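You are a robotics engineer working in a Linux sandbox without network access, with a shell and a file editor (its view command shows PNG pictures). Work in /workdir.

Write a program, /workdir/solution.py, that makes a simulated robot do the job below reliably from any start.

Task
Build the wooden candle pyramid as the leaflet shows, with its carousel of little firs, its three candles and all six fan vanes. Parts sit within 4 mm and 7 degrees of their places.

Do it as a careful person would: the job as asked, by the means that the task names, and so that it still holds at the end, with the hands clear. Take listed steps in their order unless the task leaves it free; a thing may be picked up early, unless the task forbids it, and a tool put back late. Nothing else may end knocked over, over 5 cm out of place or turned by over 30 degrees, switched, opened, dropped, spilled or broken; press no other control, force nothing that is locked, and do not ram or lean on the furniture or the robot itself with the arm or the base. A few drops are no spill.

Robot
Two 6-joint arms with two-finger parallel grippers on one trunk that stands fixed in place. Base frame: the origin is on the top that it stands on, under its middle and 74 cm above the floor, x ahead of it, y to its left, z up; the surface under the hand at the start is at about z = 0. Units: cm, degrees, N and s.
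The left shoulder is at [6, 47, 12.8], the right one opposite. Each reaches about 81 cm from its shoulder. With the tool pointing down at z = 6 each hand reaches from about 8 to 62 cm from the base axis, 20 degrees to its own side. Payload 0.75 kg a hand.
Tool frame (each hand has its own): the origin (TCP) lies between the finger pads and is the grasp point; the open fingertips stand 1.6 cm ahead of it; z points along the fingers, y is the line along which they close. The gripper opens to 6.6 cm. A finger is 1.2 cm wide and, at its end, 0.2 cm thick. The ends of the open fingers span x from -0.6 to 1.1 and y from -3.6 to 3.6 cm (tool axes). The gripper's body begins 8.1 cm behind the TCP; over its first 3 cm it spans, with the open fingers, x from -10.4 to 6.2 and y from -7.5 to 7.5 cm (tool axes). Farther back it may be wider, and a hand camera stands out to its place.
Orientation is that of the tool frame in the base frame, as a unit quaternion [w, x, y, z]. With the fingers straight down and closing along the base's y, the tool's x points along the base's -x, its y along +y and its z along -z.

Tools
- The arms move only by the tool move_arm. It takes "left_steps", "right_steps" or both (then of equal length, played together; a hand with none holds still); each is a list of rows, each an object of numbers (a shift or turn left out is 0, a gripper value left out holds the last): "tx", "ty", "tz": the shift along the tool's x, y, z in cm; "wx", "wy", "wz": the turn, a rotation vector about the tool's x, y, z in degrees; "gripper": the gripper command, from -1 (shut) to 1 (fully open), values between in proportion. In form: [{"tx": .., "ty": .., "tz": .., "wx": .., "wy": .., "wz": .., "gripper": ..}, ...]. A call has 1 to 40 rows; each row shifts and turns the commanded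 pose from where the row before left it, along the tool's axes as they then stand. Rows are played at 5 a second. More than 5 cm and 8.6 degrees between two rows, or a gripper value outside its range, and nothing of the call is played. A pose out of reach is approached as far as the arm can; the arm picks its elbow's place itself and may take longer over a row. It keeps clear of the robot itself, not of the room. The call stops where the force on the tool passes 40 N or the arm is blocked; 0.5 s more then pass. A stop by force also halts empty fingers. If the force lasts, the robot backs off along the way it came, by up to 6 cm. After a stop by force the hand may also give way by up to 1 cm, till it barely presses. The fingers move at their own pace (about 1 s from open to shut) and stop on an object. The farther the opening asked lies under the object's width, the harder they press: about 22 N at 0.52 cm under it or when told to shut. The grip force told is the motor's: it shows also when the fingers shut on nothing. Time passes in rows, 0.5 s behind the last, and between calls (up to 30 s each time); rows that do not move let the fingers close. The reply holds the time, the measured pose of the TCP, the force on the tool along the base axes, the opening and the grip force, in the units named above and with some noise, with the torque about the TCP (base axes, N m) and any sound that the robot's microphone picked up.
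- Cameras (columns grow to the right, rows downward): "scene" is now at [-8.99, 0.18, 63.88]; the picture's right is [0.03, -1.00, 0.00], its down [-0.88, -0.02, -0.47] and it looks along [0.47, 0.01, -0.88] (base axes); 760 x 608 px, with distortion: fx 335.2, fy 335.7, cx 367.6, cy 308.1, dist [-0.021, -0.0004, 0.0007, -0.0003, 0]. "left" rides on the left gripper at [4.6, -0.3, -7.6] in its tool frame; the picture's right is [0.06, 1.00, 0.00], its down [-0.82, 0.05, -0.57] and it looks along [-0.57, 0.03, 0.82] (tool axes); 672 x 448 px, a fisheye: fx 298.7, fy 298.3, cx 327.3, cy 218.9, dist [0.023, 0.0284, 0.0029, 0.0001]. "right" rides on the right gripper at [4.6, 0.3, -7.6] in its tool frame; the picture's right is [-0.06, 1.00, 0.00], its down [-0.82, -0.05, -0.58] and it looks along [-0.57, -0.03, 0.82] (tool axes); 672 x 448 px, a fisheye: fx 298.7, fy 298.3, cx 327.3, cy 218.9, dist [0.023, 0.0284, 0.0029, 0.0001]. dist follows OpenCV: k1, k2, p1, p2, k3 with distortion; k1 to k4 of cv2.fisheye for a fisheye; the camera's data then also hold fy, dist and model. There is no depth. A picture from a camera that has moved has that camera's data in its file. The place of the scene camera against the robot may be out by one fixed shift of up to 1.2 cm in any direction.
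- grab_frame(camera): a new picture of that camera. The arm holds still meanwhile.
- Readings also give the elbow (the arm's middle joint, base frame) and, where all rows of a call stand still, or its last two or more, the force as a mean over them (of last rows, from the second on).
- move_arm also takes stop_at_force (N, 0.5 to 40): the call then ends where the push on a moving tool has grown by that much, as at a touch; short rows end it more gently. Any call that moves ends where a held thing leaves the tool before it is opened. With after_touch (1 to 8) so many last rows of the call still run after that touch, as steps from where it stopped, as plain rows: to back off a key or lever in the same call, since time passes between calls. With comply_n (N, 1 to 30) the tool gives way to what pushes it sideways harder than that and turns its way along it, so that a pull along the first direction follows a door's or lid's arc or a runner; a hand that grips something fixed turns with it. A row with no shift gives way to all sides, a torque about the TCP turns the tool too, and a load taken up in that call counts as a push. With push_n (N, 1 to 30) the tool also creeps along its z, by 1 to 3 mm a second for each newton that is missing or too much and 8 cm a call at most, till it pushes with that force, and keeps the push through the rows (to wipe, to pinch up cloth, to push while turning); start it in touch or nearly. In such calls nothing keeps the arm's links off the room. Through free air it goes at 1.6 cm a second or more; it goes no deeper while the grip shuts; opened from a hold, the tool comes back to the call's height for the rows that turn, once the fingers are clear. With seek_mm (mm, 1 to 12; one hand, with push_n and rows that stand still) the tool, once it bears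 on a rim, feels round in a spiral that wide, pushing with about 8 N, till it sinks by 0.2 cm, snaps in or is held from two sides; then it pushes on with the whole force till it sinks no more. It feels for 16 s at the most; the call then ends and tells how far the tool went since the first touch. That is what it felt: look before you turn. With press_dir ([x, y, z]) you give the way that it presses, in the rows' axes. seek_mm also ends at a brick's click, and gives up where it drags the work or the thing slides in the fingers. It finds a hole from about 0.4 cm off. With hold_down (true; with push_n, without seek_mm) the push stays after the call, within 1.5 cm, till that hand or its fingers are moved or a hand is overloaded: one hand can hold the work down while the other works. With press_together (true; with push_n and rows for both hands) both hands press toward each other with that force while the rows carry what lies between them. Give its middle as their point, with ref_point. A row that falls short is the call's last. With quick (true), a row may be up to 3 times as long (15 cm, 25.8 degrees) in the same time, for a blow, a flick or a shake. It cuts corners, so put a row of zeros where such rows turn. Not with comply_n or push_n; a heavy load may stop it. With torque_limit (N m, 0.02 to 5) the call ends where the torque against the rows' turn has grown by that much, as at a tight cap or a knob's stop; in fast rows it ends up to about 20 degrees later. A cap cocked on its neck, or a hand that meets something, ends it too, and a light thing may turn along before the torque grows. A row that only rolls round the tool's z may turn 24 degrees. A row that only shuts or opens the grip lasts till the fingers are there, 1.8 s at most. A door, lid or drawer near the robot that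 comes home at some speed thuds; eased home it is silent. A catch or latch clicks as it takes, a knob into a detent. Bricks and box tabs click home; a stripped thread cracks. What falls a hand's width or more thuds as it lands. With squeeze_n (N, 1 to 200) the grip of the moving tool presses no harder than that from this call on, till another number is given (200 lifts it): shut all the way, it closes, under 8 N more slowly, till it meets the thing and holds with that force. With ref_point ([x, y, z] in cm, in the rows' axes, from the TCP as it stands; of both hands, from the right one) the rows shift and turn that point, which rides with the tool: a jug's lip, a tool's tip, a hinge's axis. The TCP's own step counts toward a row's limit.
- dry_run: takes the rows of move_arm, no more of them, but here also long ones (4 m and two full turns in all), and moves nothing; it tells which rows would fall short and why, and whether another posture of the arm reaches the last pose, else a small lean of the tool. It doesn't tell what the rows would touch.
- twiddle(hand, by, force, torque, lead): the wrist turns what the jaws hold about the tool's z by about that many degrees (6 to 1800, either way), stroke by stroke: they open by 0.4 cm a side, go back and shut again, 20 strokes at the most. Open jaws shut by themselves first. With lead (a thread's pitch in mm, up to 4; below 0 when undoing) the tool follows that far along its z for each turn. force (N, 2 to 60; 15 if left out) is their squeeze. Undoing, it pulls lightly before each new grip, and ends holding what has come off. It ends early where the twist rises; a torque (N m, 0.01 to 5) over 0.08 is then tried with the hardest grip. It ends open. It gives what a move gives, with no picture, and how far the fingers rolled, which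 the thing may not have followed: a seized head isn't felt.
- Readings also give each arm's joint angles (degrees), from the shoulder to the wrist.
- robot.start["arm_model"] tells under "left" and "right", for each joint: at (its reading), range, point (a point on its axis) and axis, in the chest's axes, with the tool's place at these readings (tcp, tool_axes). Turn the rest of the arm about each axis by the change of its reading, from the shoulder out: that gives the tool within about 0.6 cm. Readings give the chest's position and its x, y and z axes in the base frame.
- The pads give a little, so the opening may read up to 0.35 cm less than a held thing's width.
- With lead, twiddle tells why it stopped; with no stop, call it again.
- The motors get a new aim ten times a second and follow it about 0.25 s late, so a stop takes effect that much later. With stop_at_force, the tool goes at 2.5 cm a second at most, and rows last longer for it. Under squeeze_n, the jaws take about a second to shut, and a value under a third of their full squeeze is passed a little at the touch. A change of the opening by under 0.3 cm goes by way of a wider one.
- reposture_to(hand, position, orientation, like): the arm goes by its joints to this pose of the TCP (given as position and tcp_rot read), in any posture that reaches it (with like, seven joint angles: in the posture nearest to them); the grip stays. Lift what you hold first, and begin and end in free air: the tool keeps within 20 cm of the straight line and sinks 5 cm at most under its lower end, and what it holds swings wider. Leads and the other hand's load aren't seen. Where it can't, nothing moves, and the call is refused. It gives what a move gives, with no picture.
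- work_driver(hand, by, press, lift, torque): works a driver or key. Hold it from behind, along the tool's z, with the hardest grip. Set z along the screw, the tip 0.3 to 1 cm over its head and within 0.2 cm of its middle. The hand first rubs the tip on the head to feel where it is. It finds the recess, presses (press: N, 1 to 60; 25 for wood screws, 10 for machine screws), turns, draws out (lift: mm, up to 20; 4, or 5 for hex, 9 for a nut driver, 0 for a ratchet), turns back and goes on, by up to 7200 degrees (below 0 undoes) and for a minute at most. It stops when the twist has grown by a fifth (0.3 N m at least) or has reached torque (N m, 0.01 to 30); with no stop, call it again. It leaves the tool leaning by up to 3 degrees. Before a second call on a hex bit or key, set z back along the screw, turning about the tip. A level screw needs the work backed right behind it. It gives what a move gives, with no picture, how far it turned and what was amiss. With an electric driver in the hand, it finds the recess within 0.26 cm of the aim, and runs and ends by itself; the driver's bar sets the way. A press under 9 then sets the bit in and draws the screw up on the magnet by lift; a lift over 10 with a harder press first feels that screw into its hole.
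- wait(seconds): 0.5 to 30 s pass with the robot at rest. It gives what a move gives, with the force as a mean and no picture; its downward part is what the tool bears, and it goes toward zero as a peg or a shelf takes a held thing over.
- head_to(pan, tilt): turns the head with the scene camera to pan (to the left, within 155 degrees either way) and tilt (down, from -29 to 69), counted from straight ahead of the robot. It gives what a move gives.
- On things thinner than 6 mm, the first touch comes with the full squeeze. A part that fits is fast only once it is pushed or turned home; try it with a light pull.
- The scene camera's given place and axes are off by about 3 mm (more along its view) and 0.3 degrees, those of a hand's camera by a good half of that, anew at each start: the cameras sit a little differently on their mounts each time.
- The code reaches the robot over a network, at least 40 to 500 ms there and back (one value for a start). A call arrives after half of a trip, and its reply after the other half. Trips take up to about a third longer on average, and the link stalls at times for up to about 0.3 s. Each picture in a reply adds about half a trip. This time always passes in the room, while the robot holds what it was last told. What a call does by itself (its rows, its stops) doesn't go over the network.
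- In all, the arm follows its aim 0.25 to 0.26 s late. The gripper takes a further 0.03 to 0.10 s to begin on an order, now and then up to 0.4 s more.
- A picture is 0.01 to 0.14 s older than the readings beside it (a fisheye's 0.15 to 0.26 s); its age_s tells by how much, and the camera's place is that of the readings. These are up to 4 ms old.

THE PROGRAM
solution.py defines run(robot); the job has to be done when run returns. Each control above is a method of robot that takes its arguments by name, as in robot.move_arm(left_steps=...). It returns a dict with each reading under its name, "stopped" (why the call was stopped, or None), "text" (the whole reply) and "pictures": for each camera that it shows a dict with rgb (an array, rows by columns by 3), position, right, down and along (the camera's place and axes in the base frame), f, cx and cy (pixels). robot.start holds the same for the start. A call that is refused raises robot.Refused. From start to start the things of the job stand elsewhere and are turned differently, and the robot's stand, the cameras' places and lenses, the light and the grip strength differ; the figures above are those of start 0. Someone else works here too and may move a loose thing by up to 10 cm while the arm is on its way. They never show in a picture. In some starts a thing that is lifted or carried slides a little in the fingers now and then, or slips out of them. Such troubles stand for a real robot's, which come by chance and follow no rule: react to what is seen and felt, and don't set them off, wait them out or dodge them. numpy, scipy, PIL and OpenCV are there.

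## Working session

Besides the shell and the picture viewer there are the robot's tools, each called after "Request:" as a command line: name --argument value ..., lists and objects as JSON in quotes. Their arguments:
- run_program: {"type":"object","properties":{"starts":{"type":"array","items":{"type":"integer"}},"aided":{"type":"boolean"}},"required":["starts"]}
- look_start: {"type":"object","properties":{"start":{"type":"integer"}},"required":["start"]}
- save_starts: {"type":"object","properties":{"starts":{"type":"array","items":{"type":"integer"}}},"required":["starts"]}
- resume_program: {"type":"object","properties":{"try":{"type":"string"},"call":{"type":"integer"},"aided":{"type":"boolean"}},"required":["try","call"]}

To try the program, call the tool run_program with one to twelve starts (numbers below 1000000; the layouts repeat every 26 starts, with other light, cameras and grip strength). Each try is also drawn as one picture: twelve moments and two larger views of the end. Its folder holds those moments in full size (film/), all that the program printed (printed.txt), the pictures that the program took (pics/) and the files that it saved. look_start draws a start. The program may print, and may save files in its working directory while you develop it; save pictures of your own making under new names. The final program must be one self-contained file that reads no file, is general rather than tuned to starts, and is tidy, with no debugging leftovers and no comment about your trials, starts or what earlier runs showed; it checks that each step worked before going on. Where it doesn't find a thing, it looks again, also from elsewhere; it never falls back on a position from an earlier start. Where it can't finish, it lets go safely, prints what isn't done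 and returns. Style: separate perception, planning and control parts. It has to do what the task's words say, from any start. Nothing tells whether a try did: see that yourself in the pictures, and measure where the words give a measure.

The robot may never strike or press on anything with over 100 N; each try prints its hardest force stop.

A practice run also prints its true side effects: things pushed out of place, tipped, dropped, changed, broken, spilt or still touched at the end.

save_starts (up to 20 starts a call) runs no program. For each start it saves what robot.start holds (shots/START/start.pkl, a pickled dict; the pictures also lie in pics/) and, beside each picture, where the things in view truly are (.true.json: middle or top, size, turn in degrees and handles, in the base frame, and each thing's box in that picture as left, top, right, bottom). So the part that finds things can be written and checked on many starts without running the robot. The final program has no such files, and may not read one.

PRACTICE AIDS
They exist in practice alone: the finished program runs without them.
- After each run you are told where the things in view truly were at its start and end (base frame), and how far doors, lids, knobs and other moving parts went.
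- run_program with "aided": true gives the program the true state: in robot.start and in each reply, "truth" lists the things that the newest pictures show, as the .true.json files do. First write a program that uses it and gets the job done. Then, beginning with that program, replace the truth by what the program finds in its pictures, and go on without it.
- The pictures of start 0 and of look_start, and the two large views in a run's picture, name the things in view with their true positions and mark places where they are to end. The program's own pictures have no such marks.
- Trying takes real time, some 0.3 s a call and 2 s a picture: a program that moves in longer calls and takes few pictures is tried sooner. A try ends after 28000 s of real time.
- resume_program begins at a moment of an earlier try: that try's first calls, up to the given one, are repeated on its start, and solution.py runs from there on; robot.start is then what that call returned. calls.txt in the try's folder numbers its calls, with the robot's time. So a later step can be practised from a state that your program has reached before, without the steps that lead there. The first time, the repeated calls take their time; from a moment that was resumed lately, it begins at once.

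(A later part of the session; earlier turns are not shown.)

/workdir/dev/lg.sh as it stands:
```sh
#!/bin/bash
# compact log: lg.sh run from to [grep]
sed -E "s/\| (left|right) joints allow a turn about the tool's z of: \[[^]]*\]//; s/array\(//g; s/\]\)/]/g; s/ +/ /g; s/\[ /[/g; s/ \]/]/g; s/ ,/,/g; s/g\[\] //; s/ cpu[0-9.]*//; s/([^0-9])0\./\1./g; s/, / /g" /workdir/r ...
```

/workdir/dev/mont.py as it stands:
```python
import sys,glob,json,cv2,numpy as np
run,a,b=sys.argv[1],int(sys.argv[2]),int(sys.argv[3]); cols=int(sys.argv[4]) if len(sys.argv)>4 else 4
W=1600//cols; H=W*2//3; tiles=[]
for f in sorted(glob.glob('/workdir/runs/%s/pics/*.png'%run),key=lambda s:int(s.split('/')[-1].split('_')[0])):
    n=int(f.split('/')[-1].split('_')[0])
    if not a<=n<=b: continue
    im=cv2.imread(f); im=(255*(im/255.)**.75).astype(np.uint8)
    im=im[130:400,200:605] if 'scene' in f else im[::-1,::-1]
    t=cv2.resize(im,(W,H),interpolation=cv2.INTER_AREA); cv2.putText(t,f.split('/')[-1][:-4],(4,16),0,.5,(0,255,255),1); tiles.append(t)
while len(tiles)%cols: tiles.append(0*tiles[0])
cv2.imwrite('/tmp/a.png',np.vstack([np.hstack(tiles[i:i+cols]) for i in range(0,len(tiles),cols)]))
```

Request:
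run_program --starts '[386,388,390,392,394,395]'

```text
start 386: the program ran to its end; ended at 1104 s after 498 calls; force stops 0; side effects: none; picture: runs/029_start386/film.png
truly, at the start (base frame, cm): pyramid base middle [33.8, 6.5, 1.8], turned -88.0 degrees; spindle middle [41.9, -10.2, 9.4], turned -92.0 degrees; carousel disc middle [23.1, -23.9, 1.4], turned -132.0 degrees; three-armed yoke middle [44.8, -22.0, 1.4], turned -94.0 degrees; fan hub middle [48.6, -10.0, 2.4], turned -89.0 degrees; little fir middle [20.1, -7.4, 2.7], turned -100.0 degrees; pillar middle [25.8, -9.6, 7.4], turned -92.0 degrees; pyramid candle middle [40.4, 21.5, 3.9], turned -90.0 degrees; little fir middle [48.9, 7.5, 2.7], turned 0.0 degrees; pillar middle [31.1, -9.8, 7.4], turned -92.0 degrees; pyramid candle middle [45.7, 21.5, 3.9], turned -90.0 degrees; little fir middle [39.4, 44.7, 2.7], turned 61.0 degrees; pillar middle [36.4, -9.9, 7.4], turned -92.0 degrees; pyramid candle middle [51.0, 21.5, 3.9], turned -90.0 degrees; fan vane middle [24.5, 35.4, 2.6], turned 90.0 degrees; fan vane middle [13.1, 24.1, 0.7], turned -115.0 degrees
truly, at the end (base frame, cm): pyramid base middle [33.8, 6.6, 1.8], turned -88.0 degrees; spindle middle [33.8, 6.6, 9.2], turned -154.0 degrees; carousel disc middle [33.8, 6.6, 4.8], turned -87.0 degrees; three-armed yoke middle [33.0, 8.0, 12.9], turned 32.0 degrees; fan hub middle [33.8, 6.6, 18.4], turned -91.0 degrees; little fir middle [35.6, 3.9, 6.6], turned 22.0 degrees; pillar middle [40.5, 6.8, 6.8], turned -166.0 degrees; pyramid candle middle [37.8, 13.9, 5.3], turned 163.0 degrees; little fir middle [30.7, 6.4, 6.6], turned 53.0 degrees; pillar middle [30.4, 12.2, 6.8], turned -73.0 degrees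; pyramid candle middle [38.3, -0.5, 5.3], turned 1.0 degrees; little fir middle [35.3, 9.4, 6.6], turned 99.0 degrees; pillar middle [30.8, 0.8, 6.8], turned 143.0 degrees; pyramid candle middle [25.6, 6.3, 5.3], turned -98.0 degrees; fan vane middle [33.9, 13.3, 18.4], turned 89.0 degrees; fan vane middle [39.5, 3.2, 18.4], turned -31.0 degrees
Setback: the hub is not where it was
The pyramid is built.
calls 498 t 1103.6

start 388: the program ran to its end; ended at 346 s after 89 calls; force stops 0; side effects: py stand tipped; picture: runs/029_start388/film.png
truly, at the start (base frame, cm): pyramid base middle [33.6, 9.5, 1.8], turned -90.0 degrees; spindle middle [38.2, -3.9, 9.4], turned -84.0 degrees; carousel disc middle [16.1, -19.3, 1.4], turned -144.0 degrees; three-armed yoke middle [33.8, -16.7, 1.4], turned 173.0 degrees; fan hub middle [49.7, -2.6, 2.4], turned -92.0 degrees; little fir middle [11.4, 21.9, 0.9], turned -97.0 degrees; pillar middle [22.2, -5.3, 7.4], turned -84.0 degrees; pyramid candle middle [40.1, 27.2, 3.9], turned -89.0 degrees; little fir middle [48.0, 8.0, 2.7], turned -7.0 degrees; pillar middle [27.5, -4.8, 7.4], turned -84.0 degrees; pyramid candle middle [45.4, 27.3, 3.9], turned -89.0 degrees; little fir middle [18.8, 21.7, 1.0], turned -32.0 degrees; pillar middle [32.7, -4.3, 7.4], turned -84.0 degrees; pyramid candle middle [50.7, 27.4, 3.9], turned -89.0 degrees; fan vane middle [24.5, 40.4, 2.6], turned 90.0 degrees; fan vane middle [7.9, 26.9, 1.2], turned 73.0 degrees
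truly, at the end (base frame, cm): pyramid base middle [33.6, 9.5, 1.8], turned -90.0 degrees; spindle middle [37.3, -14.1, 1.5], turned 116.0 degrees; carousel disc middle [16.1, -19.3, 1.4], turned -144.0 degrees; three-armed yoke middle [33.8, -16.7, 1.4], turned 173.0 degrees; fan hub middle [49.7, -2.6, 2.4], turned -92.0 degrees; little fir middle [11.4, 21.9, 0.9], turned -97.0 degrees; pillar middle [21.9, -12.6, 0.8], turned -175.0 degrees; pyramid candle middle [40.1, 27.2, 3.9], turned -89.0 degrees; little fir middle [48.0, 8.0, 2.7], turned -7.0 degrees; pillar middle [26.4, -12.7, 0.8], turned -2.0 degrees; pyramid candle middle [45.4, 27.3, 3.9], turned -89.0 degrees; little fir middle [18.8, 21.7, 1.0], turned -32.0 degrees; pillar middle [31.1, -12.6, 1.9], turned 0.0 degrees; pyramid candle middle [50.7, 27.4, 3.9], turned -89.0 degrees; fan vane middle [24.5, 40.4, 2.6], turned 90.0 degrees; fan vane middle [7.9, 26.9, 1.2], turned 73.0 degrees
Setback: the spindle is not where it was
Setback: the spindle cannot be taken as it lies
Setback: the spindle is not where it was
Setback: the spindle cannot be taken as it lies
Setback: the spindle is not where it was
Not fitted: 1 x spindle, 1 x disc, 3 x fir, 3 x pillar, 1 x yoke, 3 x candle, 1 x hub, 6 x vane
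calls 89 t 346.2

start 390: the program ran to its end; ended at 1059 s after 612 calls; force stops 0; side effects: none; picture: runs/029_start390/film.png
truly, at the start (base frame, cm): pyramid base middle [33.8, 5.5, 1.8], turned -90.0 degrees; spindle middle [40.2, -8.5, 9.4], turned -92.0 degrees; carousel disc middle [21.5, -26.5, 1.4], turned 58.0 degrees; three-armed yoke middle [54.8, -25.0, 1.4], turned 1.0 degrees; fan hub middle [35.4, -16.6, 2.4], turned -5.0 degrees; little fir middle [18.6, 20.8, 2.7], turned -80.0 degrees; pillar middle [24.1, -7.9, 7.4], turned -92.0 degrees; pyramid candle middle [40.4, 21.5, 3.9], turned -90.0 degrees; little fir middle [47.9, 17.3, 2.7], turned 69.0 degrees; pillar middle [29.4, -8.1, 7.4], turned -92.0 degrees; pyramid candle middle [45.7, 21.5, 3.9], turned -90.0 degrees; little fir middle [47.6, 0.9, 2.7], turned -24.0 degrees; pillar middle [34.7, -8.2, 7.4], turned -92.0 degrees; pyramid candle middle [51.0, 21.5, 3.9], turned -90.0 degrees; fan vane middle [22.5, 41.3, 0.7], turned -32.0 degrees; fan vane middle [13.6, -8.6, 0.7], turned -103.0 degrees
truly, at the end (base frame, cm): pyramid base middle [33.9, 5.5, 1.8], turned -90.0 degrees; spindle middle [33.9, 5.5, 9.2], turned -138.0 degrees; carousel disc middle [33.9, 5.5, 4.8], turned -88.0 degrees; three-armed yoke middle [33.0, 6.9, 12.9], turned 30.0 degrees; fan hub middle [33.9, 5.5, 18.4], turned -88.0 degrees; little fir middle [35.4, 8.3, 6.6], turned 174.0 degrees; pillar middle [30.6, 11.3, 6.8], turned -120.0 degrees; pyramid candle middle [38.0, 12.7, 5.3], turned 161.0 degrees; little fir middle [30.7, 5.4, 6.6], turned -21.0 degrees; pillar middle [40.5, 5.5, 6.8], turned -162.0 degrees; pyramid candle middle [38.0, -1.7, 5.3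], turned -1.0 degrees; little fir middle [35.5, 2.8, 6.6], turned 40.0 degrees; pillar middle [30.5, -0.2, 6.8], turned -102.0 degrees; pyramid candle middle [25.6, 5.5, 5.3], turned -100.0 degrees; fan vane middle [39.5, 9.0, 18.4], turned 32.0 degrees; fan vane middle [34.1, -1.1, 18.4], turned -88.0 degrees
Setback: stopped in row 8 (left hand): the held thing left the tool; the commanded pose is now the measured one
Setback: the vane is not where it was
The pyramid is built.
calls 612 t 1059.1

start 392: the program ran to its end; ended at 948 s after 483 calls; force stops 0; side effects: none; picture: runs/029_start392/film.png
truly, at the start (base frame, cm): pyramid base middle [36.7, 6.3, 1.8], turned -90.0 degrees; spindle middle [34.3, -13.2, 9.4], turned -95.0 degrees; carousel disc middle [22.4, -22.1, 1.4], turned -177.0 degrees; three-armed yoke middle [48.3, -25.8, 1.4], turned -86.0 degrees; fan hub middle [42.9, -11.7, 2.4], turned -68.0 degrees; little fir middle [19.0, 42.9, 2.7], turned -9.0 degrees; pillar middle [18.3, -11.5, 7.4], turned -95.0 degrees; pyramid candle middle [39.1, 21.7, 3.9], turned -90.0 degrees; little fir middle [18.4, 34.4, 2.7], turned 166.0 degrees; pillar middle [23.5, -12.0, 7.4], turned -95.0 degrees; pyramid candle middle [44.4, 21.7, 3.9], turned -90.0 degrees; little fir middle [16.7, 17.6, 2.7], turned -55.0 degrees; pillar middle [28.8, -12.5, 7.4], turned -95.0 degrees; pyramid candle middle [49.7, 21.7, 3.9], turned -90.0 degrees; fan vane middle [15.5, 5.9, 0.7], turned -141.0 degrees; fan vane middle [29.8, 35.4, 2.6], turned 90.0 degrees
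truly, at the end (base frame, cm): pyramid base middle [36.7, 6.3, 1.8], turned -90.0 degrees; spindle middle [36.7, 6.2, 9.2], turned -155.0 degrees; carousel disc middle [36.7, 6.3, 4.8], turned 144.0 degrees; three-armed yoke middle [38.4, 6.3, 12.9], turned -90.0 degrees; fan hub middle [36.6, 6.2, 18.4], turned -150.0 degrees; little fir middle [38.6, 8.8, 6.6], turned 46.0 degrees; pillar middle [33.5, 12.0, 6.8], turned -122.0 degrees; pyramid candle middle [28.4, 6.3, 5.3], turned -50.0 degrees; little fir middle [33.6, 6.6, 6.6], turned 80.0 degrees; pillar middle [33.4, 0.6, 6.8], turned -122.0 degrees; pyramid candle middle [40.8, -1.0, 5.3], turned -111.0 degrees; little fir middle [38.0, 3.4, 6.6], turned -74.0 degrees; pillar middle [43.3, 6.2, 6.8], turned -173.0 degrees; pyramid candle middle [40.9, 13.4, 5.3], turned 149.0 degrees; fan vane middle [36.6, -0.4, 18.4], turned -90.0 degrees; fan vane middle [36.7, 12.9, 18.4], turned 90.0 degrees
The pyramid is built.
calls 483 t 948.0

start 394: the program ran to its end; ended at 921 s after 507 calls; force stops 0; side effects: none; picture: runs/029_start394/film.png
truly, at the start (base frame, cm): pyramid base middle [29.2, 7.1, 1.8], turned 92.0 degrees; spindle middle [39.9, -9.3, 9.4], turned -85.0 degrees; carousel disc middle [22.1, -25.0, 1.4], turned 139.0 degrees; three-armed yoke middle [44.5, -23.9, 1.4], turned 82.0 degrees; fan hub middle [47.7, -10.3, 2.4], turned -172.0 degrees; little fir middle [15.0, -3.2, 2.7], turned 85.0 degrees; pillar middle [23.8, -10.6, 7.4], turned -85.0 degrees; pyramid candle middle [39.0, 21.9, 3.9], turned -87.0 degrees; little fir middle [15.3, 20.6, 2.7], turned -13.0 degrees; pillar middle [29.1, -10.1, 7.4], turned -85.0 degrees; pyramid candle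 middle [44.3, 22.2, 3.9], turned -87.0 degrees; little fir middle [50.3, 12.7, 2.7], turned -110.0 degrees; pillar middle [34.4, -9.7, 7.4], turned -85.0 degrees; pyramid candle middle [49.6, 22.5, 3.9], turned -87.0 degrees; fan vane middle [24.5, 35.4, 2.6], turned 90.0 degrees; fan vane middle [4.6, 28.0, 0.7], turned -118.0 degrees
truly, at the end (base frame, cm): pyramid base middle [29.3, 7.1, 1.8], turned 92.0 degrees; spindle middle [29.3, 7.1, 9.2], turned -154.0 degrees; carousel disc middle [29.3, 7.1, 4.8], turned -102.0 degrees; three-armed yoke middle [30.1, 5.7, 12.9], turned -149.0 degrees; fan hub middle [29.3, 7.0, 18.4], turned -149.0 degrees; little fir middle [30.2, 4.1, 6.6], turned 112.0 degrees; pillar middle [32.4, 12.9, 6.8], turned -125.0 degrees; pyramid candle middle [24.9, 14.1, 5.3], turned -175.0 degrees; little fir middle [31.4, 9.4, 6.6], turned -130.0 degrees; pillar middle [32.7, 1.5, 6.8], turned 4.0 degrees; pyramid candle middle [25.4, -0.3, 5.3], turned -69.0 degrees; pillar middle [22.7, 6.9, 6.8], turned -110.0 degrees; pyramid candle middle [37.6, 7.2, 5.3], turned 161.0 degrees; fan vane middle [34.9, 10.5, 18.4], turned 31.0 degrees; fan vane middle [23.6, 3.6, 18.4], turned -149.0 degrees; fan vane middle [29.1, 13.7, 18.3], turned 91.0 degrees
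Setback: stopped in row 9 (right hand): the held thing left the tool; the commanded pose is now the measured one
The pyramid is built.
calls 507 t 921.3

start 395: the program ran to its end; ended at 1155 s after 519 calls; force stops 0; side effects: none; picture: runs/029_start395/film.png
truly, at the start (base frame, cm): pyramid base middle [40.7, 5.7, 1.8], turned 178.0 degrees; spindle middle [31.6, -12.5, 9.4], turned -100.0 degrees; carousel disc middle [25.6, -23.4, 1.4], turned 179.0 degrees; three-armed yoke middle [44.4, -24.1, 1.4], turned -94.0 degrees; fan hub middle [47.2, -10.3, 2.4], turned -93.0 degrees; little fir middle [14.8, 1.0, 2.7], turned 108.0 degrees; pillar middle [15.8, -9.7, 7.4], turned -100.0 degrees; pyramid candle middle [40.5, 21.5, 3.9], turned -90.0 degrees; little fir middle [20.0, 18.0, 2.7], turned 174.0 degrees; pillar middle [21.0, -10.6, 7.4], turned -100.0 degrees; pyramid candle middle [45.8, 21.5, 3.9], turned -90.0 degrees; little fir middle [50.9, 44.9, 2.7], turned 50.0 degrees; pillar middle [26.2, -11.4, 7.4], turned -100.0 degrees; pyramid candle middle [51.1, 21.5, 3.9], turned -90.0 degrees; fan vane middle [20.4, 42.4, 0.7], turned 149.0 degrees; fan vane middle [66.3, 38.2, 0.7], turned 66.0 degrees
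truly, at the end (base frame, cm): pyramid base middle [40.7, 5.7, 1.8], turned 178.0 degrees; spindle middle [40.7, 5.7, 9.2], turned -166.0 degrees; carousel disc middle [40.7, 5.7, 4.8], turned 32.0 degrees; three-armed yoke middle [40.7, 4.1, 12.9], turned 178.0 degrees; fan hub middle [40.6, 5.7, 18.4], turned -152.0 degrees; little fir middle [37.6, 5.6, 6.6], turned -36.0 degrees; pillar middle [35.1, 9.2, 6.8], turned -112.0 degrees; pyramid candle middle [41.0, 14.0, 5.3], turned -94.0 degrees; little fir middle [42.4, 3.1, 6.6], turned -166.0 degrees; pillar middle [40.5, -0.9, 6.8], turned -89.0 degrees; pyramid candle middle [33.4, 1.8, 5.3], turned -32.0 degrees; little fir middle [42.2, 8.5, 6.6], turned 74.0 degrees; pillar middle [46.6, 8.9, 6.8], turned 168.0 degrees; pyramid candle middle [47.8, 1.3, 5.3], turned -171.0 degrees; fan vane middle [40.3, -0.9, 18.4], turned -93.0 degrees; fan vane middle [46.2, 2.2, 18.4], turned -33.0 degrees
Setback: the vane is far from where it was meant to be
The pyramid is built.
calls 519 t 1154.8
```

```bash
cd /workdir; dev/lg.sh 029_start388 0 60 | grep -v " miss " | cut -c1-900
```

```text
[1 4s] mv l n13 F[3.4 -1.0 3.0] w6.61 gf.1 at [24.79 43.12 27.94]
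[2 8s] mv r n17 F[2.2 2.1 4.2] w6.61 gf.0 at [24.86 -36.23 27.94]
[4 10s] discover ['base@[33.34 9.85 .01] tilt.0 yaw60' 'vane rack@[42.99 35.25 .] tilt.0 yaw0' 'vane@[45.67 36.2 1.34] tilt2.4 yaw89' 'yoke@[33.98 -15.19 .01] tilt.6 yaw23' 'fir@[48.14 8.33 .] tilt.0 yaw-0']
[5 22s] mv l n17 F[-1.4 5.1 .4] w6.61 gf.0 at [23.04 9.64 14.39]
[6 22s] register left True support .58
[6 22s] calibrate [[-.29 .06 .11 4.8 2.08 -3.38] [. . . . . .]] trim [.02 .01 .01 .01 -.07 -.03]
[7 27s] mv l n12 F[-.6 -2.8 1.8] w6.61 gf.1 at [12.79 25.89 19.33]
[8 27s] register left True support .58
[8 27s] calibrate [[-.77 -.04 .24 4.45 2.56 -3.75] [. . . . . .]] trim [-.04 .1 .07 -.07 .09 .07]
[9 32s] mv l n15 F[-.9 2.0 -.8] w6.61 gf.0 at [23.13 18.7 18.9]
[10 32s] register left True support .63
[10 32s] calibrate [[-.92 .01 .31 4.24 2.54 -4.06] [. . . . . .]] trim [-.06 -.1 .06 .04 -.12 -.18]
[11 38s] mv l n18 F[-10.2 5.6 -1.6] w6.61 gf.0 at [44.56 9.69 14.37]
[12 38s] register left True support .65
[12 38s] calibrate [[-.93 -.01 .53 4.26 2.3 -4.2] [. . . . . .]] trim [-.04 .05 -.08 -.12 .1 -.2]
[13 44s] mv l n15 F[4.1 .5 1.0] w6.61 gf.2 at [33.47 41.21 19.54]
[14 44s] register left True support .57
[14 44s] calibrate [[-.97 .05 .4 4.15 2.35 -4.21] [. . . . . .]] trim [-.06 .1 -.12 -.14 -.12 .09]
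[15 50s] mv l n20 F[.5 1.8 -2.6] w6.61 gf.1 at [24.91 43.01 28.1]
[16 55s] mv r n19 F[-4.5 -1.5 -.9] w6.61 gf.1 at [38.8 -20.45 19.19]
[17 55s] register right True support .54
[17 55s] calibrate [[-.93 .04 .41 4.14 2.35 -4.2] [.63 -.08 .01 .01 -.46 .46]] trim [-.02 .03 -. .05 .03 .]
[18 60s] mv r n10 F[-9.8 -6.3 -1.3] w6.61 gf.0 at [43.65 -10.24 14.47]
[19 60s] register right True support .61
[19 60s] calibrate [[-.92 .03 .42 4.14 2.34 -4.21] [.7 -.05 .1 .1 -.64 .39]] trim [-.01 -.05 .03 .02 -.07 .01]
[20 66s] mv r n18 F[3.5 2.6 1.3] w6.61 gf.0 at [22.48 -18.87 19.61]
[21 66s] register right True support .55
[21 66s] calibrate [[-.9 .04 .41 4.14 2.34 -4.21] [.77 -.03 -.01 .02 -.76 .46]] trim [. .07 -.03 .12 -.24 -.02]
[22 71s] mv r n13 F[1.2 -4.6 -2.0] w6.61 gf.0 at [14.63 -11.2 19.3]
[23 71s] register right True support .68
[23 71s] calibrate [[-.87 .02 .43 4.14 2.33 -4.22] [.73 -.01 -.15 -.07 -.65 .49]] trim [-.08 .08 -.03 -.03 -.01 .02]
[24 76s] mv r n10 F[-1.6 -6.2 -3.9] w6.61 gf.2 at [18.34 -2.31 25.15]
[25 76s] register right True support .72
[25 76s] calibrate [[-.84 . .44 4.13 2.32 -4.21] [.68 -.03 -.11 -.11 -.67 .45]] trim [-.07 .11 -.01 .02 -.07 -.01]
[26 82s] mv r n16 F[2.4 2.9 2.5] w6.61 gf.1 at [25.04 -35.97 27.88]
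[26 82s] FORGET fir@[48.14 8.33 .] tilt.0 yaw-0
[27 84s] mv l n6 F[.8 -1.0 1.7] w6.61 gf.0 at [25.14 43.02 27.97]
[28 86s] mv r n6 F[.2 -.8 -2.2] w6.61 gf.1 at [25.07 -36.24 27.91]
[30 88s] discover ['pillar rack@[52.61 30.94 .] tilt.0 yaw178' 'pillar@[60.53 30.73 1.3] tilt.4 yaw-92' 'pillar@[55.25 30.87 1.3] tilt.5 yaw-92' 'pillar@[49.97 31. 1.3] tilt.7 yaw-92' 'spindle@[44.69 31.16 .6] tilt.3 yaw-92' 'fir@[47.43 8.52 .] tilt.0 yaw0']
[30 88s] review [] []
[32 94s] measure ['pillar@[60.33 30.24 1.3] tilt3.1 yaw-96 .06'] trims [[. -. -. .01 .01 -.]]
[32 94s] measure ['pillar@[59.36 30.35 1.3] tilt4.4 yaw-93 .08'] trims [[.01 -.01 -. .09 .04 -.02]]
[32 94s] confirm False pillar@[60.53 30.73 1.3] tilt.4 yaw-92 moved .00
[32 94s] measure ['pillar@[55.17 30.6 1.31] tilt1.4 yaw-96 .10'] trims [[. -. . .01 . -.01]]
[32 94s] measure ['pillar@[55.13 30.57 1.3] tilt1.4 yaw-97 .10'] trims [[. -. -. .01 . -.]]
[32 94s] confirm False pillar@[55.25 30.87 1.3] tilt.5 yaw-92 moved .00
[32 94s] measure ['pillar@[49.9 31.23 1.3] tilt.4 yaw-96 .04'] trims [[. -. -. .01 .01 -.]]
[32 94s] measure ['pillar@[49.9 31.25 1.29] tilt4.4 yaw-96 .04'] trims [[-. -. -. -. . -.01]]
[32 94s] confirm False pillar@[49.97 31. 1.3] tilt.7 yaw-92 moved .00
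[32 94s] measure ['spindle@[44.54 30.83 .6] tilt1.1 yaw-91 .07'] trims [[-. -. -. .03 -. -.01]]
[32 94s] measure ['spindle@[44.47 30.75 .6] tilt1.1 yaw-91 .08'] trims [[. -. -. .01 . -.]]
[32 94s] confirm False spindle@[44.69 31.16 .6] tilt.3 yaw-92 moved .00
[32 94s] discover ['vane@[56.67 16.83 .33] tilt90.4 yaw-99']
[32 94s] review GONE ['pillar@[60.53 30.73 1.3] tilt.4 yaw-92' 'pillar@[55.25 30.87 1.3] tilt.5 yaw-92' 'pillar@[49.97 31. 1.3] tilt.7 yaw-92' 'spindle@[44.69 31.16 .6] tilt.3 yaw-92']
[34 103s] discover ['candle rack@[56.08 31.58 -.] tilt.0 yaw-91' 'candle@[56. 23.66 .6] tilt.8 yaw-1' 'candle@[55.94 18.38 .6] tilt.0 yaw-1' 'fir@[19.59 24.31 1.56] tilt103.3 yaw56']
[34 103s] review [] []
[35 110s] mv l n8 g[1.0] F[.7 .7 2.6] w6.61 gf.0 at [32.94 40.87 22.84]
[36 110s] measure ['pillar@[60.5 29.59 1.26] tilt8.1 yaw-95 .07'] trims [[-.09 .14 -.23 -.02 -.5 -.32]]
[36 110s] measure ['pillar@[60.31 29.17 1.3] tilt3.1 yaw-97 .06'] trims [[-.04 .05 -.03 .03 -.08 -.14]]
[36 110s] confirm False pillar@[60.53 30.73 1.3] tilt.4 yaw-92 moved .00
[36 110s] measure ['pillar@[55.28 30.7 1.3] tilt2.1 yaw-93 .09'] trims [[-.01 .02 -.02 .02 -.03 -.08]]
[36 110s] measure ['pillar@[54.66 31.84 1.3] tilt4.1 yaw-89 .05'] trims [[-.31 -.19 -.19 .59 -.76 .08]]
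[36 110s] confirm False pillar@[55.25 30.87 1.3] tilt.5 yaw-92 moved .00
[36 110s] measure ['pillar@[49.4 31.79 1.34] tilt4.7 yaw-89 .09'] trims [[-.29 -.18 -.16 .59 -.69 .04]]
[36 110s] measure ['pillar@[49.3 32.17 1.32] tilt8.9 yaw-88 .12'] trims [[-.12 -.08 -.15 .54 -.24 -.08]]
[36 110s] confirm False pillar@[49.97 31. 1.3] tilt.7 yaw-92 moved .00
[36 110s] measure ['spindle@[44.44 31. .59] tilt4.5 yaw-91 .11'] trims [[-.12 .03 -.09 .1 -.12 -.11]]
[36 110s] measure ['spindle@[43.3 30.81 .61] tilt2.3 yaw-90 .18'] trims [[-.27 .08 .02 -.05 -.48 -.19]]
[36 110s] confirm False spindle@[44.69 31.16 .6] tilt.3 yaw-92 moved .00
[36 110s] discover ['mat@[32.34 11.07 -.] tilt.0 yaw0' 'surroundings@[32.34 11.07 -.] tilt.0 yaw0' 'hub@[37. -2.43 3.72] tilt140.3 yaw-82' 'vane@[39.17 40.85 .19] tilt32.3 yaw107' 'vane@[61.8 38.47 .2] tilt32.4 yaw81' 'vane@[39.75 27.16 .2] tilt32.1 yaw178' 'vane@[36.05 29.26 .2] tilt32.3 yaw-21' 'candle@[40.11 27.31 -.] tilt.3 yaw-0']
[36 110s] review GONE ['pillar@[60.53 30.73 1.3] tilt.4 yaw-92' 'pillar@[55.25 30.87 1.3] tilt.5 yaw-92' 'pillar@[49.97 31. 1.3] tilt.7 yaw-92' 'spindle@[44.69 31.16 .6] tilt.3 yaw-92']
[37 123s] mv l n10 g[1.0] F[-4.1 3.0 -3.1] w6.61 gf.1 at [38.33 22.51 22.95]
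[38 123s] measure ['pillar@[48.87 31.17 1.28] tilt6.3 yaw-91 .14'] trims [[-.31 .15 -.11 -.09 -.38 .25]]
[38 123s] measure ['pillar@[48.32 31.15 1.29] tilt2.8 yaw-92 .13'] trims [[-.11 .08 -.01 -.04 -.23 .1]]
[38 123s] confirm False pillar@[49.97 31. 1.3] tilt.7 yaw-92 moved .00
[38 123s] measure ['spindle@[44.56 31.27 .6] tilt.8 yaw-92 .05'] trims [[-.06 .02 -.01 -.01 -.06 .04]]
[38 123s] measure ['spindle@[44.45 31.19 .6] tilt.8 yaw-92 .04'] trims [[-.02 .02 .01 -.02 .01 .03]]
[38 123s] confirm False spindle@[44.69 31.16 .6] tilt.3 yaw-92 moved .00
[38 123s] measure ['hub@[36.58 -2.9 3.73] tilt139.4 yaw-82 .44'] trims [[.1 .03 .3 -.42 .23 .12]]
[38 123s] measure ['hub@[36.47 -2.77 3.75] tilt139.0 yaw-85 .46'] trims [[.12 -. .36 -.49 .3 .15]]
[38 123s] confirm True hub@[36.47 -2.77 3.75] tilt139.0 yaw-85 moved .53
[38 123s] measure ['vane@[61.39 38.5 .2] tilt32.7 yaw81 .62'] trims [[-.04 .01 -.05 -.13 .05 .09]]
[38 123s] measure ['vane@[61.31 38.48 .2] tilt33.0 yaw80 .62'] trims [[-.02 .01 -.03 -.09 .05 .04]]
[38 123s] confirm True vane@[61.31 38.48 .2] tilt33.0 yaw80 moved .42
[38 123s] discover ['disc@[17.09 -10. -.] tilt.2 yaw5']
[38 123s] review GONE ['pillar@[49.97 31. 1.3] tilt.7 yaw-92' 'spindle@[44.69 31.16 .6] tilt.3 yaw-92']
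[39 131s] mv l n9 g[1.0] F[3.0 -2.1 3.2] w6.61 gf.0 at [22.41 28.21 25.83]
[40 131s] measure ['hub@[35.92 -3.18 3.75] tilt139.0 yaw-80 .50'] trims [[. .06 .17 -.22 .37 -.14]]
[40 131s] measure ['hub@[35.89 -3.38 3.73] tilt139.6 yaw-82 .49'] trims [[-. .01 .16 -.12 .35 -.03]]
[40 131s] confirm True hub@[35.89 -3.38 3.73] tilt139.6 yaw-82 moved .92
[40 131s] measure ['vane@[39.07 40.9 .2] tilt32.5 yaw106 .76'] trims [[-.03 .02 -.09 -.16 .04 .03]]
[40 131s] measure ['vane@[38.97 40.88 .19] tilt32.7 yaw106 .76'] trims [[-. .01 -.05 -.08 .05 .]]
[40 131s] confirm True vane@[38.97 40.88 .19] tilt32.7 yaw106 moved .20
[40 131s] measure ['vane@[40.99 27.13 .2] tilt32.2 yaw174 .35'] trims [[.09 -.05 .03 .12 .18 -.05]]
[40 131s] measure ['vane@[17.45 14.94 .2] tilt32.4 yaw-121 .59'] trims [[.01 -.01 .01 .01 . .01]]
[40 131s] confirm True vane@[17.45 14.94 .2] tilt32.4 yaw-121 moved 25.17
[40 131s] discover ['fir@[13.41 22.51 1.56] tilt103.2 yaw6']
[40 131s] review [] []
[40 131s] ===== spindle 1 0
[40 131s] plan spindle@[44.69 31.16 .6] tilt.3 yaw-92 left w.80 cost .54 to [33.02 9.96 .4] q [[-14. 16. 107. -30. 37. 59.] [-47. 22. 99. -27. 36. 51.]]
[41 142s] mv l n15 g[.15] F[.9 .6 2.0] w3.80 gf.0 at [43.5 32.36 12.33]
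[42 142s] measure ['spindle@[44.78 31.95 .6] tilt1.2 yaw-89 .06'] trims [[-.33 -.2 -.07 .2 -.23 .2]]
[42 142s] measure ['spindle@[45.02 32.57 .6] tilt3.9 yaw-89 .10'] trims [[.05 -.12 .25 .01 .01 .09]]
[42 142s] confirm False spindle@[44.69 31.16 .6] tilt.3 yaw-92 moved .00
[42 142s] FORGET spindle@[44.69 31.16 .6] tilt.3 yaw-92
[42 142s] SETBACK the spindle is not where it was | l n15 g[.15] F[.9 .6 2.0] w3.80 gf.0 
[43 148s] mv l n14 F[.0 .2 -3.3] w3.80 gf.0 at [24.78 43.09 27.96]
[45 150s] measure ['pillar@[49.61 30.85 1.3] tilt.3 yaw-92 .05'] trims [[-. -.01 -. .03 -. .01]]
[45 150s] measure ['pillar@[49.44 30.8 1.3] tilt.6 yaw-92 .05'] trims [[-. -. -. .01 -. .]]
[45 150s] confirm False pillar@[49.97 31. 1.3] tilt.7 yaw-92 moved .00
[45 150s] measure ['hub@[36.08 -4.81 3.73] tilt139.5 yaw-79 .13'] trims [[-.01 . . -. -.03 -.]]
[45 150s] measure ['hub@[37.15 -4.57 3.73] tilt139.6 yaw-76 .16'] trims [[. . . -.02 . .01]]
[45 150s] confirm False hub@[35.89 -3.38 3.73] tilt139.6 yaw-82 moved .00
[45 150s] measure ['vane@[40.33 28.23 .21] tilt32.2 yaw-12 .20'] trims [[-. .02 . -.1 -.02 -.02]]
[45 150s] measure ['vane@[40.76 28.17 .21] tilt32.2 yaw-15 .25'] trims [[-. . . -.01 -. -.]]
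[45 150s] confirm False vane@[36.05 29.26 .2] tilt32.3 yaw-21 moved .00
[45 150s] measure ['candle@[39.87 27.88 .] tilt.0 yaw-0 .13'] trims [[. -. . . .02 .]]
[45 150s] measure ['candle@[39.82 27.92 .] tilt.0 yaw-0 .13'] trims [[. -. . . . .]]
[45 150s] confirm False candle@[40.11 27.31 -.] tilt.3 yaw-0 moved .00
[45 150s] review GONE ['pillar@[49.97 31. 1.3] tilt.7 yaw-92' 'hub@[35.89 -3.38 3.73] tilt139.6 yaw-82' 'vane@[36.05 29.26 .2] tilt32.3 yaw-21' 'candle@[40.11 27.31 -.] tilt.3 yaw-0']
[47 159s] measure ['pillar@[49.72 31.1 1.3] tilt3.4 yaw-92 .04'] trims [[. -. -. .01 .02 -.]]
[47 159s] measure ['pillar@[49.98 31.34 1.3] tilt2.1 yaw-96 .04'] trims [[-. . . -.02 -.01 .]]
[47 159s] confirm False pillar@[49.97 31. 1.3] tilt.7 yaw-92 moved .00
[47 159s] measure ['hub@[35.94 -3.75 3.73] tilt139.6 yaw-71 .12'] trims [[-. . . . -.01 .]]
[47 159s] measure ['hub@[36.58 -4.03 3.73] tilt139.6 yaw-52 .11'] trims [[-. . . -.01 -.01 .01]]
[47 159s] confirm False hub@[35.89 -3.38 3.73] tilt139.6 yaw-82 moved .00
[47 159s] measure ['vane@[36.44 29.06 .2] tilt32.2 yaw-18 .12'] trims [[-. -. . .01 -.01 -.]]
[47 159s] measure ['vane@[66.02 -14.61 .2] tilt32.0 yaw178 .18'] trims [[-. -. . . -.01 -.]]
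[47 159s] confirm True vane@[66.02 -14.61 .2] tilt32.0 yaw178 moved 47.72
[47 159s] measure ['candle@[39.88 27.85 -.] tilt.1 yaw0 .13'] trims [[. . -. -. .02 .]]
[47 159s] measure ['candle@[39.86 27.89 -.] tilt.2 yaw0 .12'] trims [[. . -. . . .]]
[47 159s] confirm False candle@[40.11 27.31 -.] tilt.3 yaw-0 moved .00
[47 159s] review GONE ['pillar@[49.97 31. 1.3] tilt.7 yaw-92' 'hub@[35.89 -3.38 3.73] tilt139.6 yaw-82' 'candle@[40.11 27.31 -.] tilt.3 yaw-0']
[49 168s] measure ['hub@[35.85 -3.58 3.73] tilt139.9 yaw-72 .16'] trims [[-. . . -. -. .]]
[49 168s] measure ['hub@[35.78 -3.65 3.73] tilt140.1 yaw-75 .15'] trims [[-. -. -. -. -. .]]
[49 168s] confirm False hub@[35.89 -3.38 3.73] tilt139.6 yaw-82 moved .00
[49 168s] measure ['vane@[65.59 -14.74 .2] tilt31.9 yaw168 .23'] trims [[-. -. -. .02 -.01 .]]
[49 168s] measure ['vane@[65.47 -14.84 .2] tilt31.8 yaw167 .23'] trims [[-. -. -. .01 -.01 .]]
[49 168s] confirm True vane@[65.47 -14.84 .2] tilt31.8 yaw167 moved .90
[49 168s] measure ['candle@[39.87 27.92 .] tilt.1 yaw-0 .10'] trims [[. -. . .01 .02 .01]]
[49 168s] measure ['candle@[39.86 27.96 .] tilt.1 yaw-0 .10'] trims [[. . . . . -.]]
[49 168s] confirm False candle@[40.11 27.31 -.] tilt.3 yaw-0 moved .00
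[49 168s] measure ['fir@[13.32 22.47 1.56] tilt103.3 yaw6 .30'] trims [[-. -. -. -. -. .]]
[49 168s] measure ['fir@[13.33 22.47 1.56] tilt103.3 yaw6 .29'] trims [[-. -. -. . -. .]]
[49 168s] confirm False fir@[13.41 22.51 1.56] tilt103.2 yaw6 moved .00
[49 168s] review GONE ['hub@[35.89 -3.38 3.73] tilt139.6 yaw-82' 'candle@[40.11 27.31 -.] tilt.3 yaw-0' 'fir@[13.41 22.51 1.56] tilt103.2 yaw6']
[50 178s] mv l n8 g[1.0] F[.7 -.5 1.9] w6.61 gf.0 at [32.93 40.76 22.85]
[51 178s] measure ['pillar@[49.65 31.85 1.29] tilt1.0 yaw-89 .04'] trims [[-.22 -.21 -.15 .47 -.52 .16]]
[51 178s] measure ['pillar@[48.74 32.13 1.29] tilt8.5 yaw-88 .14'] trims [[-.33 -.01 -.17 .38 -.53 -.19]]
[51 178s] confirm False pillar@[49.97 31. 1.3] tilt.7 yaw-92 moved .00
[51 178s] measure ['vane@[61.2 38.35 .19] tilt33.2 yaw80 .61'] trims [[-.04 .01 -.09 -.08 -.14 .]]
[51 178s] measure ['vane@[61.19 38.33 .19] tilt33.0 yaw81 .61'] trims [[-.03 . -.09 -.08 -.13 .02]]
[51 178s] confirm True vane@[61.19 38.33 .19] tilt33.0 yaw81 moved .22
[51 178s] measure ['candle@[39.72 27.23 -.] tilt.3 yaw-0 .67'] trims [[-.07 -. -.05 -.03 -.16 -.03]]
[51 178s] measure ['candle@[39.6 27.27 -.] tilt.6 yaw-0 .66'] trims [[-.03 -. -.04 -.03 -.08 .]]
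[51 178s] confirm True candle@[39.6 27.27 -.] tilt.6 yaw-0 moved .50
[51 178s] discover ['spindle@[28.81 24.88 .4] tilt89.6 yaw2']
[51 178s] review GONE ['pillar@[49.97 31. 1.3] tilt.7 yaw-92']
[51 178s] ===== spindle 1 1
[51 178s] plan spindle@[28.81 24.88 .4] tilt89.6 yaw2 left w.80 cost 5.67 to [33.02 9.96 .4] q [[-37. 25. 104. . 51. 141.] [-80. 55. 73. 77. 106. -130.]]
[52 192s] mv l n27 g[.15] F[-3.0 2.5 -.4] w3.80 gf.0 at [35.21 25.11 5.83]
[53 192s] measure ['spindle@[27.99 25.73 .4] tilt89.9 yaw-0 .48'] trims [[.05 .03 .05 -.01 .03 -.01]]
[53 192s] measure ['spindle@[22.97 25.61 .41] tilt89.9 yaw0 .42'] trims [[-. . .34 -.02 .31 -.]]
[53 192s] confirm True spindle@[22.97 25.61 .41] tilt89.9 yaw0 moved 5.87
[53 192s] plan spindle@[22.97 25.61 .41] tilt89.9 yaw0 left w.80 cost 4.66 to [33.02 9.96 .4] q [[-40. 20. 112. . 48. 138.] [-80. 58. 73. 76. 105. -132.]]
[54 197s] mv l n6 g[.15] F[4.3 -2.2 -1.0] w3.80 gf.1 at [31.07 25.86 5.59]
[55 197s] measure ['spindle@[22.72 25.52 .42] tilt89.9 yaw-0 .39'] trims [[.02 -.01 .07 . .05 .]]
[55 197s] measure ['spindle@[20.15 25.45 .41] tilt90.0 yaw-3 .36'] trims [[.05 -. .12 . .08 .]]
[55 197s] confirm True spindle@[20.15 25.45 .41] tilt90.0 yaw-3 moved 2.82
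[55 197s] plan spindle@[20.15 25.45 .41] tilt90.0 yaw-3 left w.80 cost 4.62 to [33.02 9.96 .4] q [[-44. 17. 116. . 47. 135.] [-80. 58. 73. 76. 105. -132.]]
[56 202s] mv l n6 g[.15] F[4.1 -2.0 -.1] w3.80 gf.0 at [28.36 25.67 5.75]
[57 202s] measure ['spindle@[20.3 25.45 .41] tilt90.0 yaw-8 .49'] trims [[-.01 -. -.03 . -.02 .]]
[57 202s] measure ['spindle@[-1.84 38.53 .41] tilt90.2 yaw147 .45'] trims [[-. -. .01 -.01 .02 .01]]
[57 202s] confirm True spindle@[-1.84 38.53 .41] tilt90.2 yaw147 moved 27.09
[57 202s] plan spindle@[-1.84 38.53 .41] tilt90.2 yaw147 left w.80 cost 5.71 to [33.02 9.96 .4] q [[-98. -4. 140. -. 44. -36.] [-80. 55. 73. 77. 106. -130.]]
[58 211s] mv l n24 g[.15] F[1.4 -2.8 -.6] w3.80 gf.0 at [3.77 28.59 5.78]
[59 211s] measure ['spindle@[-1.71 38.17 .41] tilt90.1 yaw172 .06'] trims [[.03 . .03 -. .03 .01]]
[59 211s] measure ['spindle@[19.97 -3.94 .39] tilt90.7 yaw167 .32'] trims [[.02 . .01 -.1 -.09 -.01]]
[59 211s] confirm True spindle@[19.97 -3.94 .39] tilt90.7 yaw167 moved 46.13
[59 211s] plan spindle@[19.97 -3.94 .39] tilt90.7 yaw167 right w.80 cost 4.89 to [33.02 9.96 .4] q [[73. 40. 81. -22. 63. -72.] [82. 57. 53. -76. 66. 104.]]
[59 211s] SETBACK the spindle cannot be taken as it lies | l n24 g[.15] F[1.4 -2.8 -.6] w3.80 gf.0 
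[60 220s] mv l n14 F[-.2 -.3 -3.3] w3.80 gf.0 at [24.87 42.9 27.69]
```

```bash
cd /workdir/dev; python3 mont.py 029_start388 0 50 4
```

```text
(no output)
```

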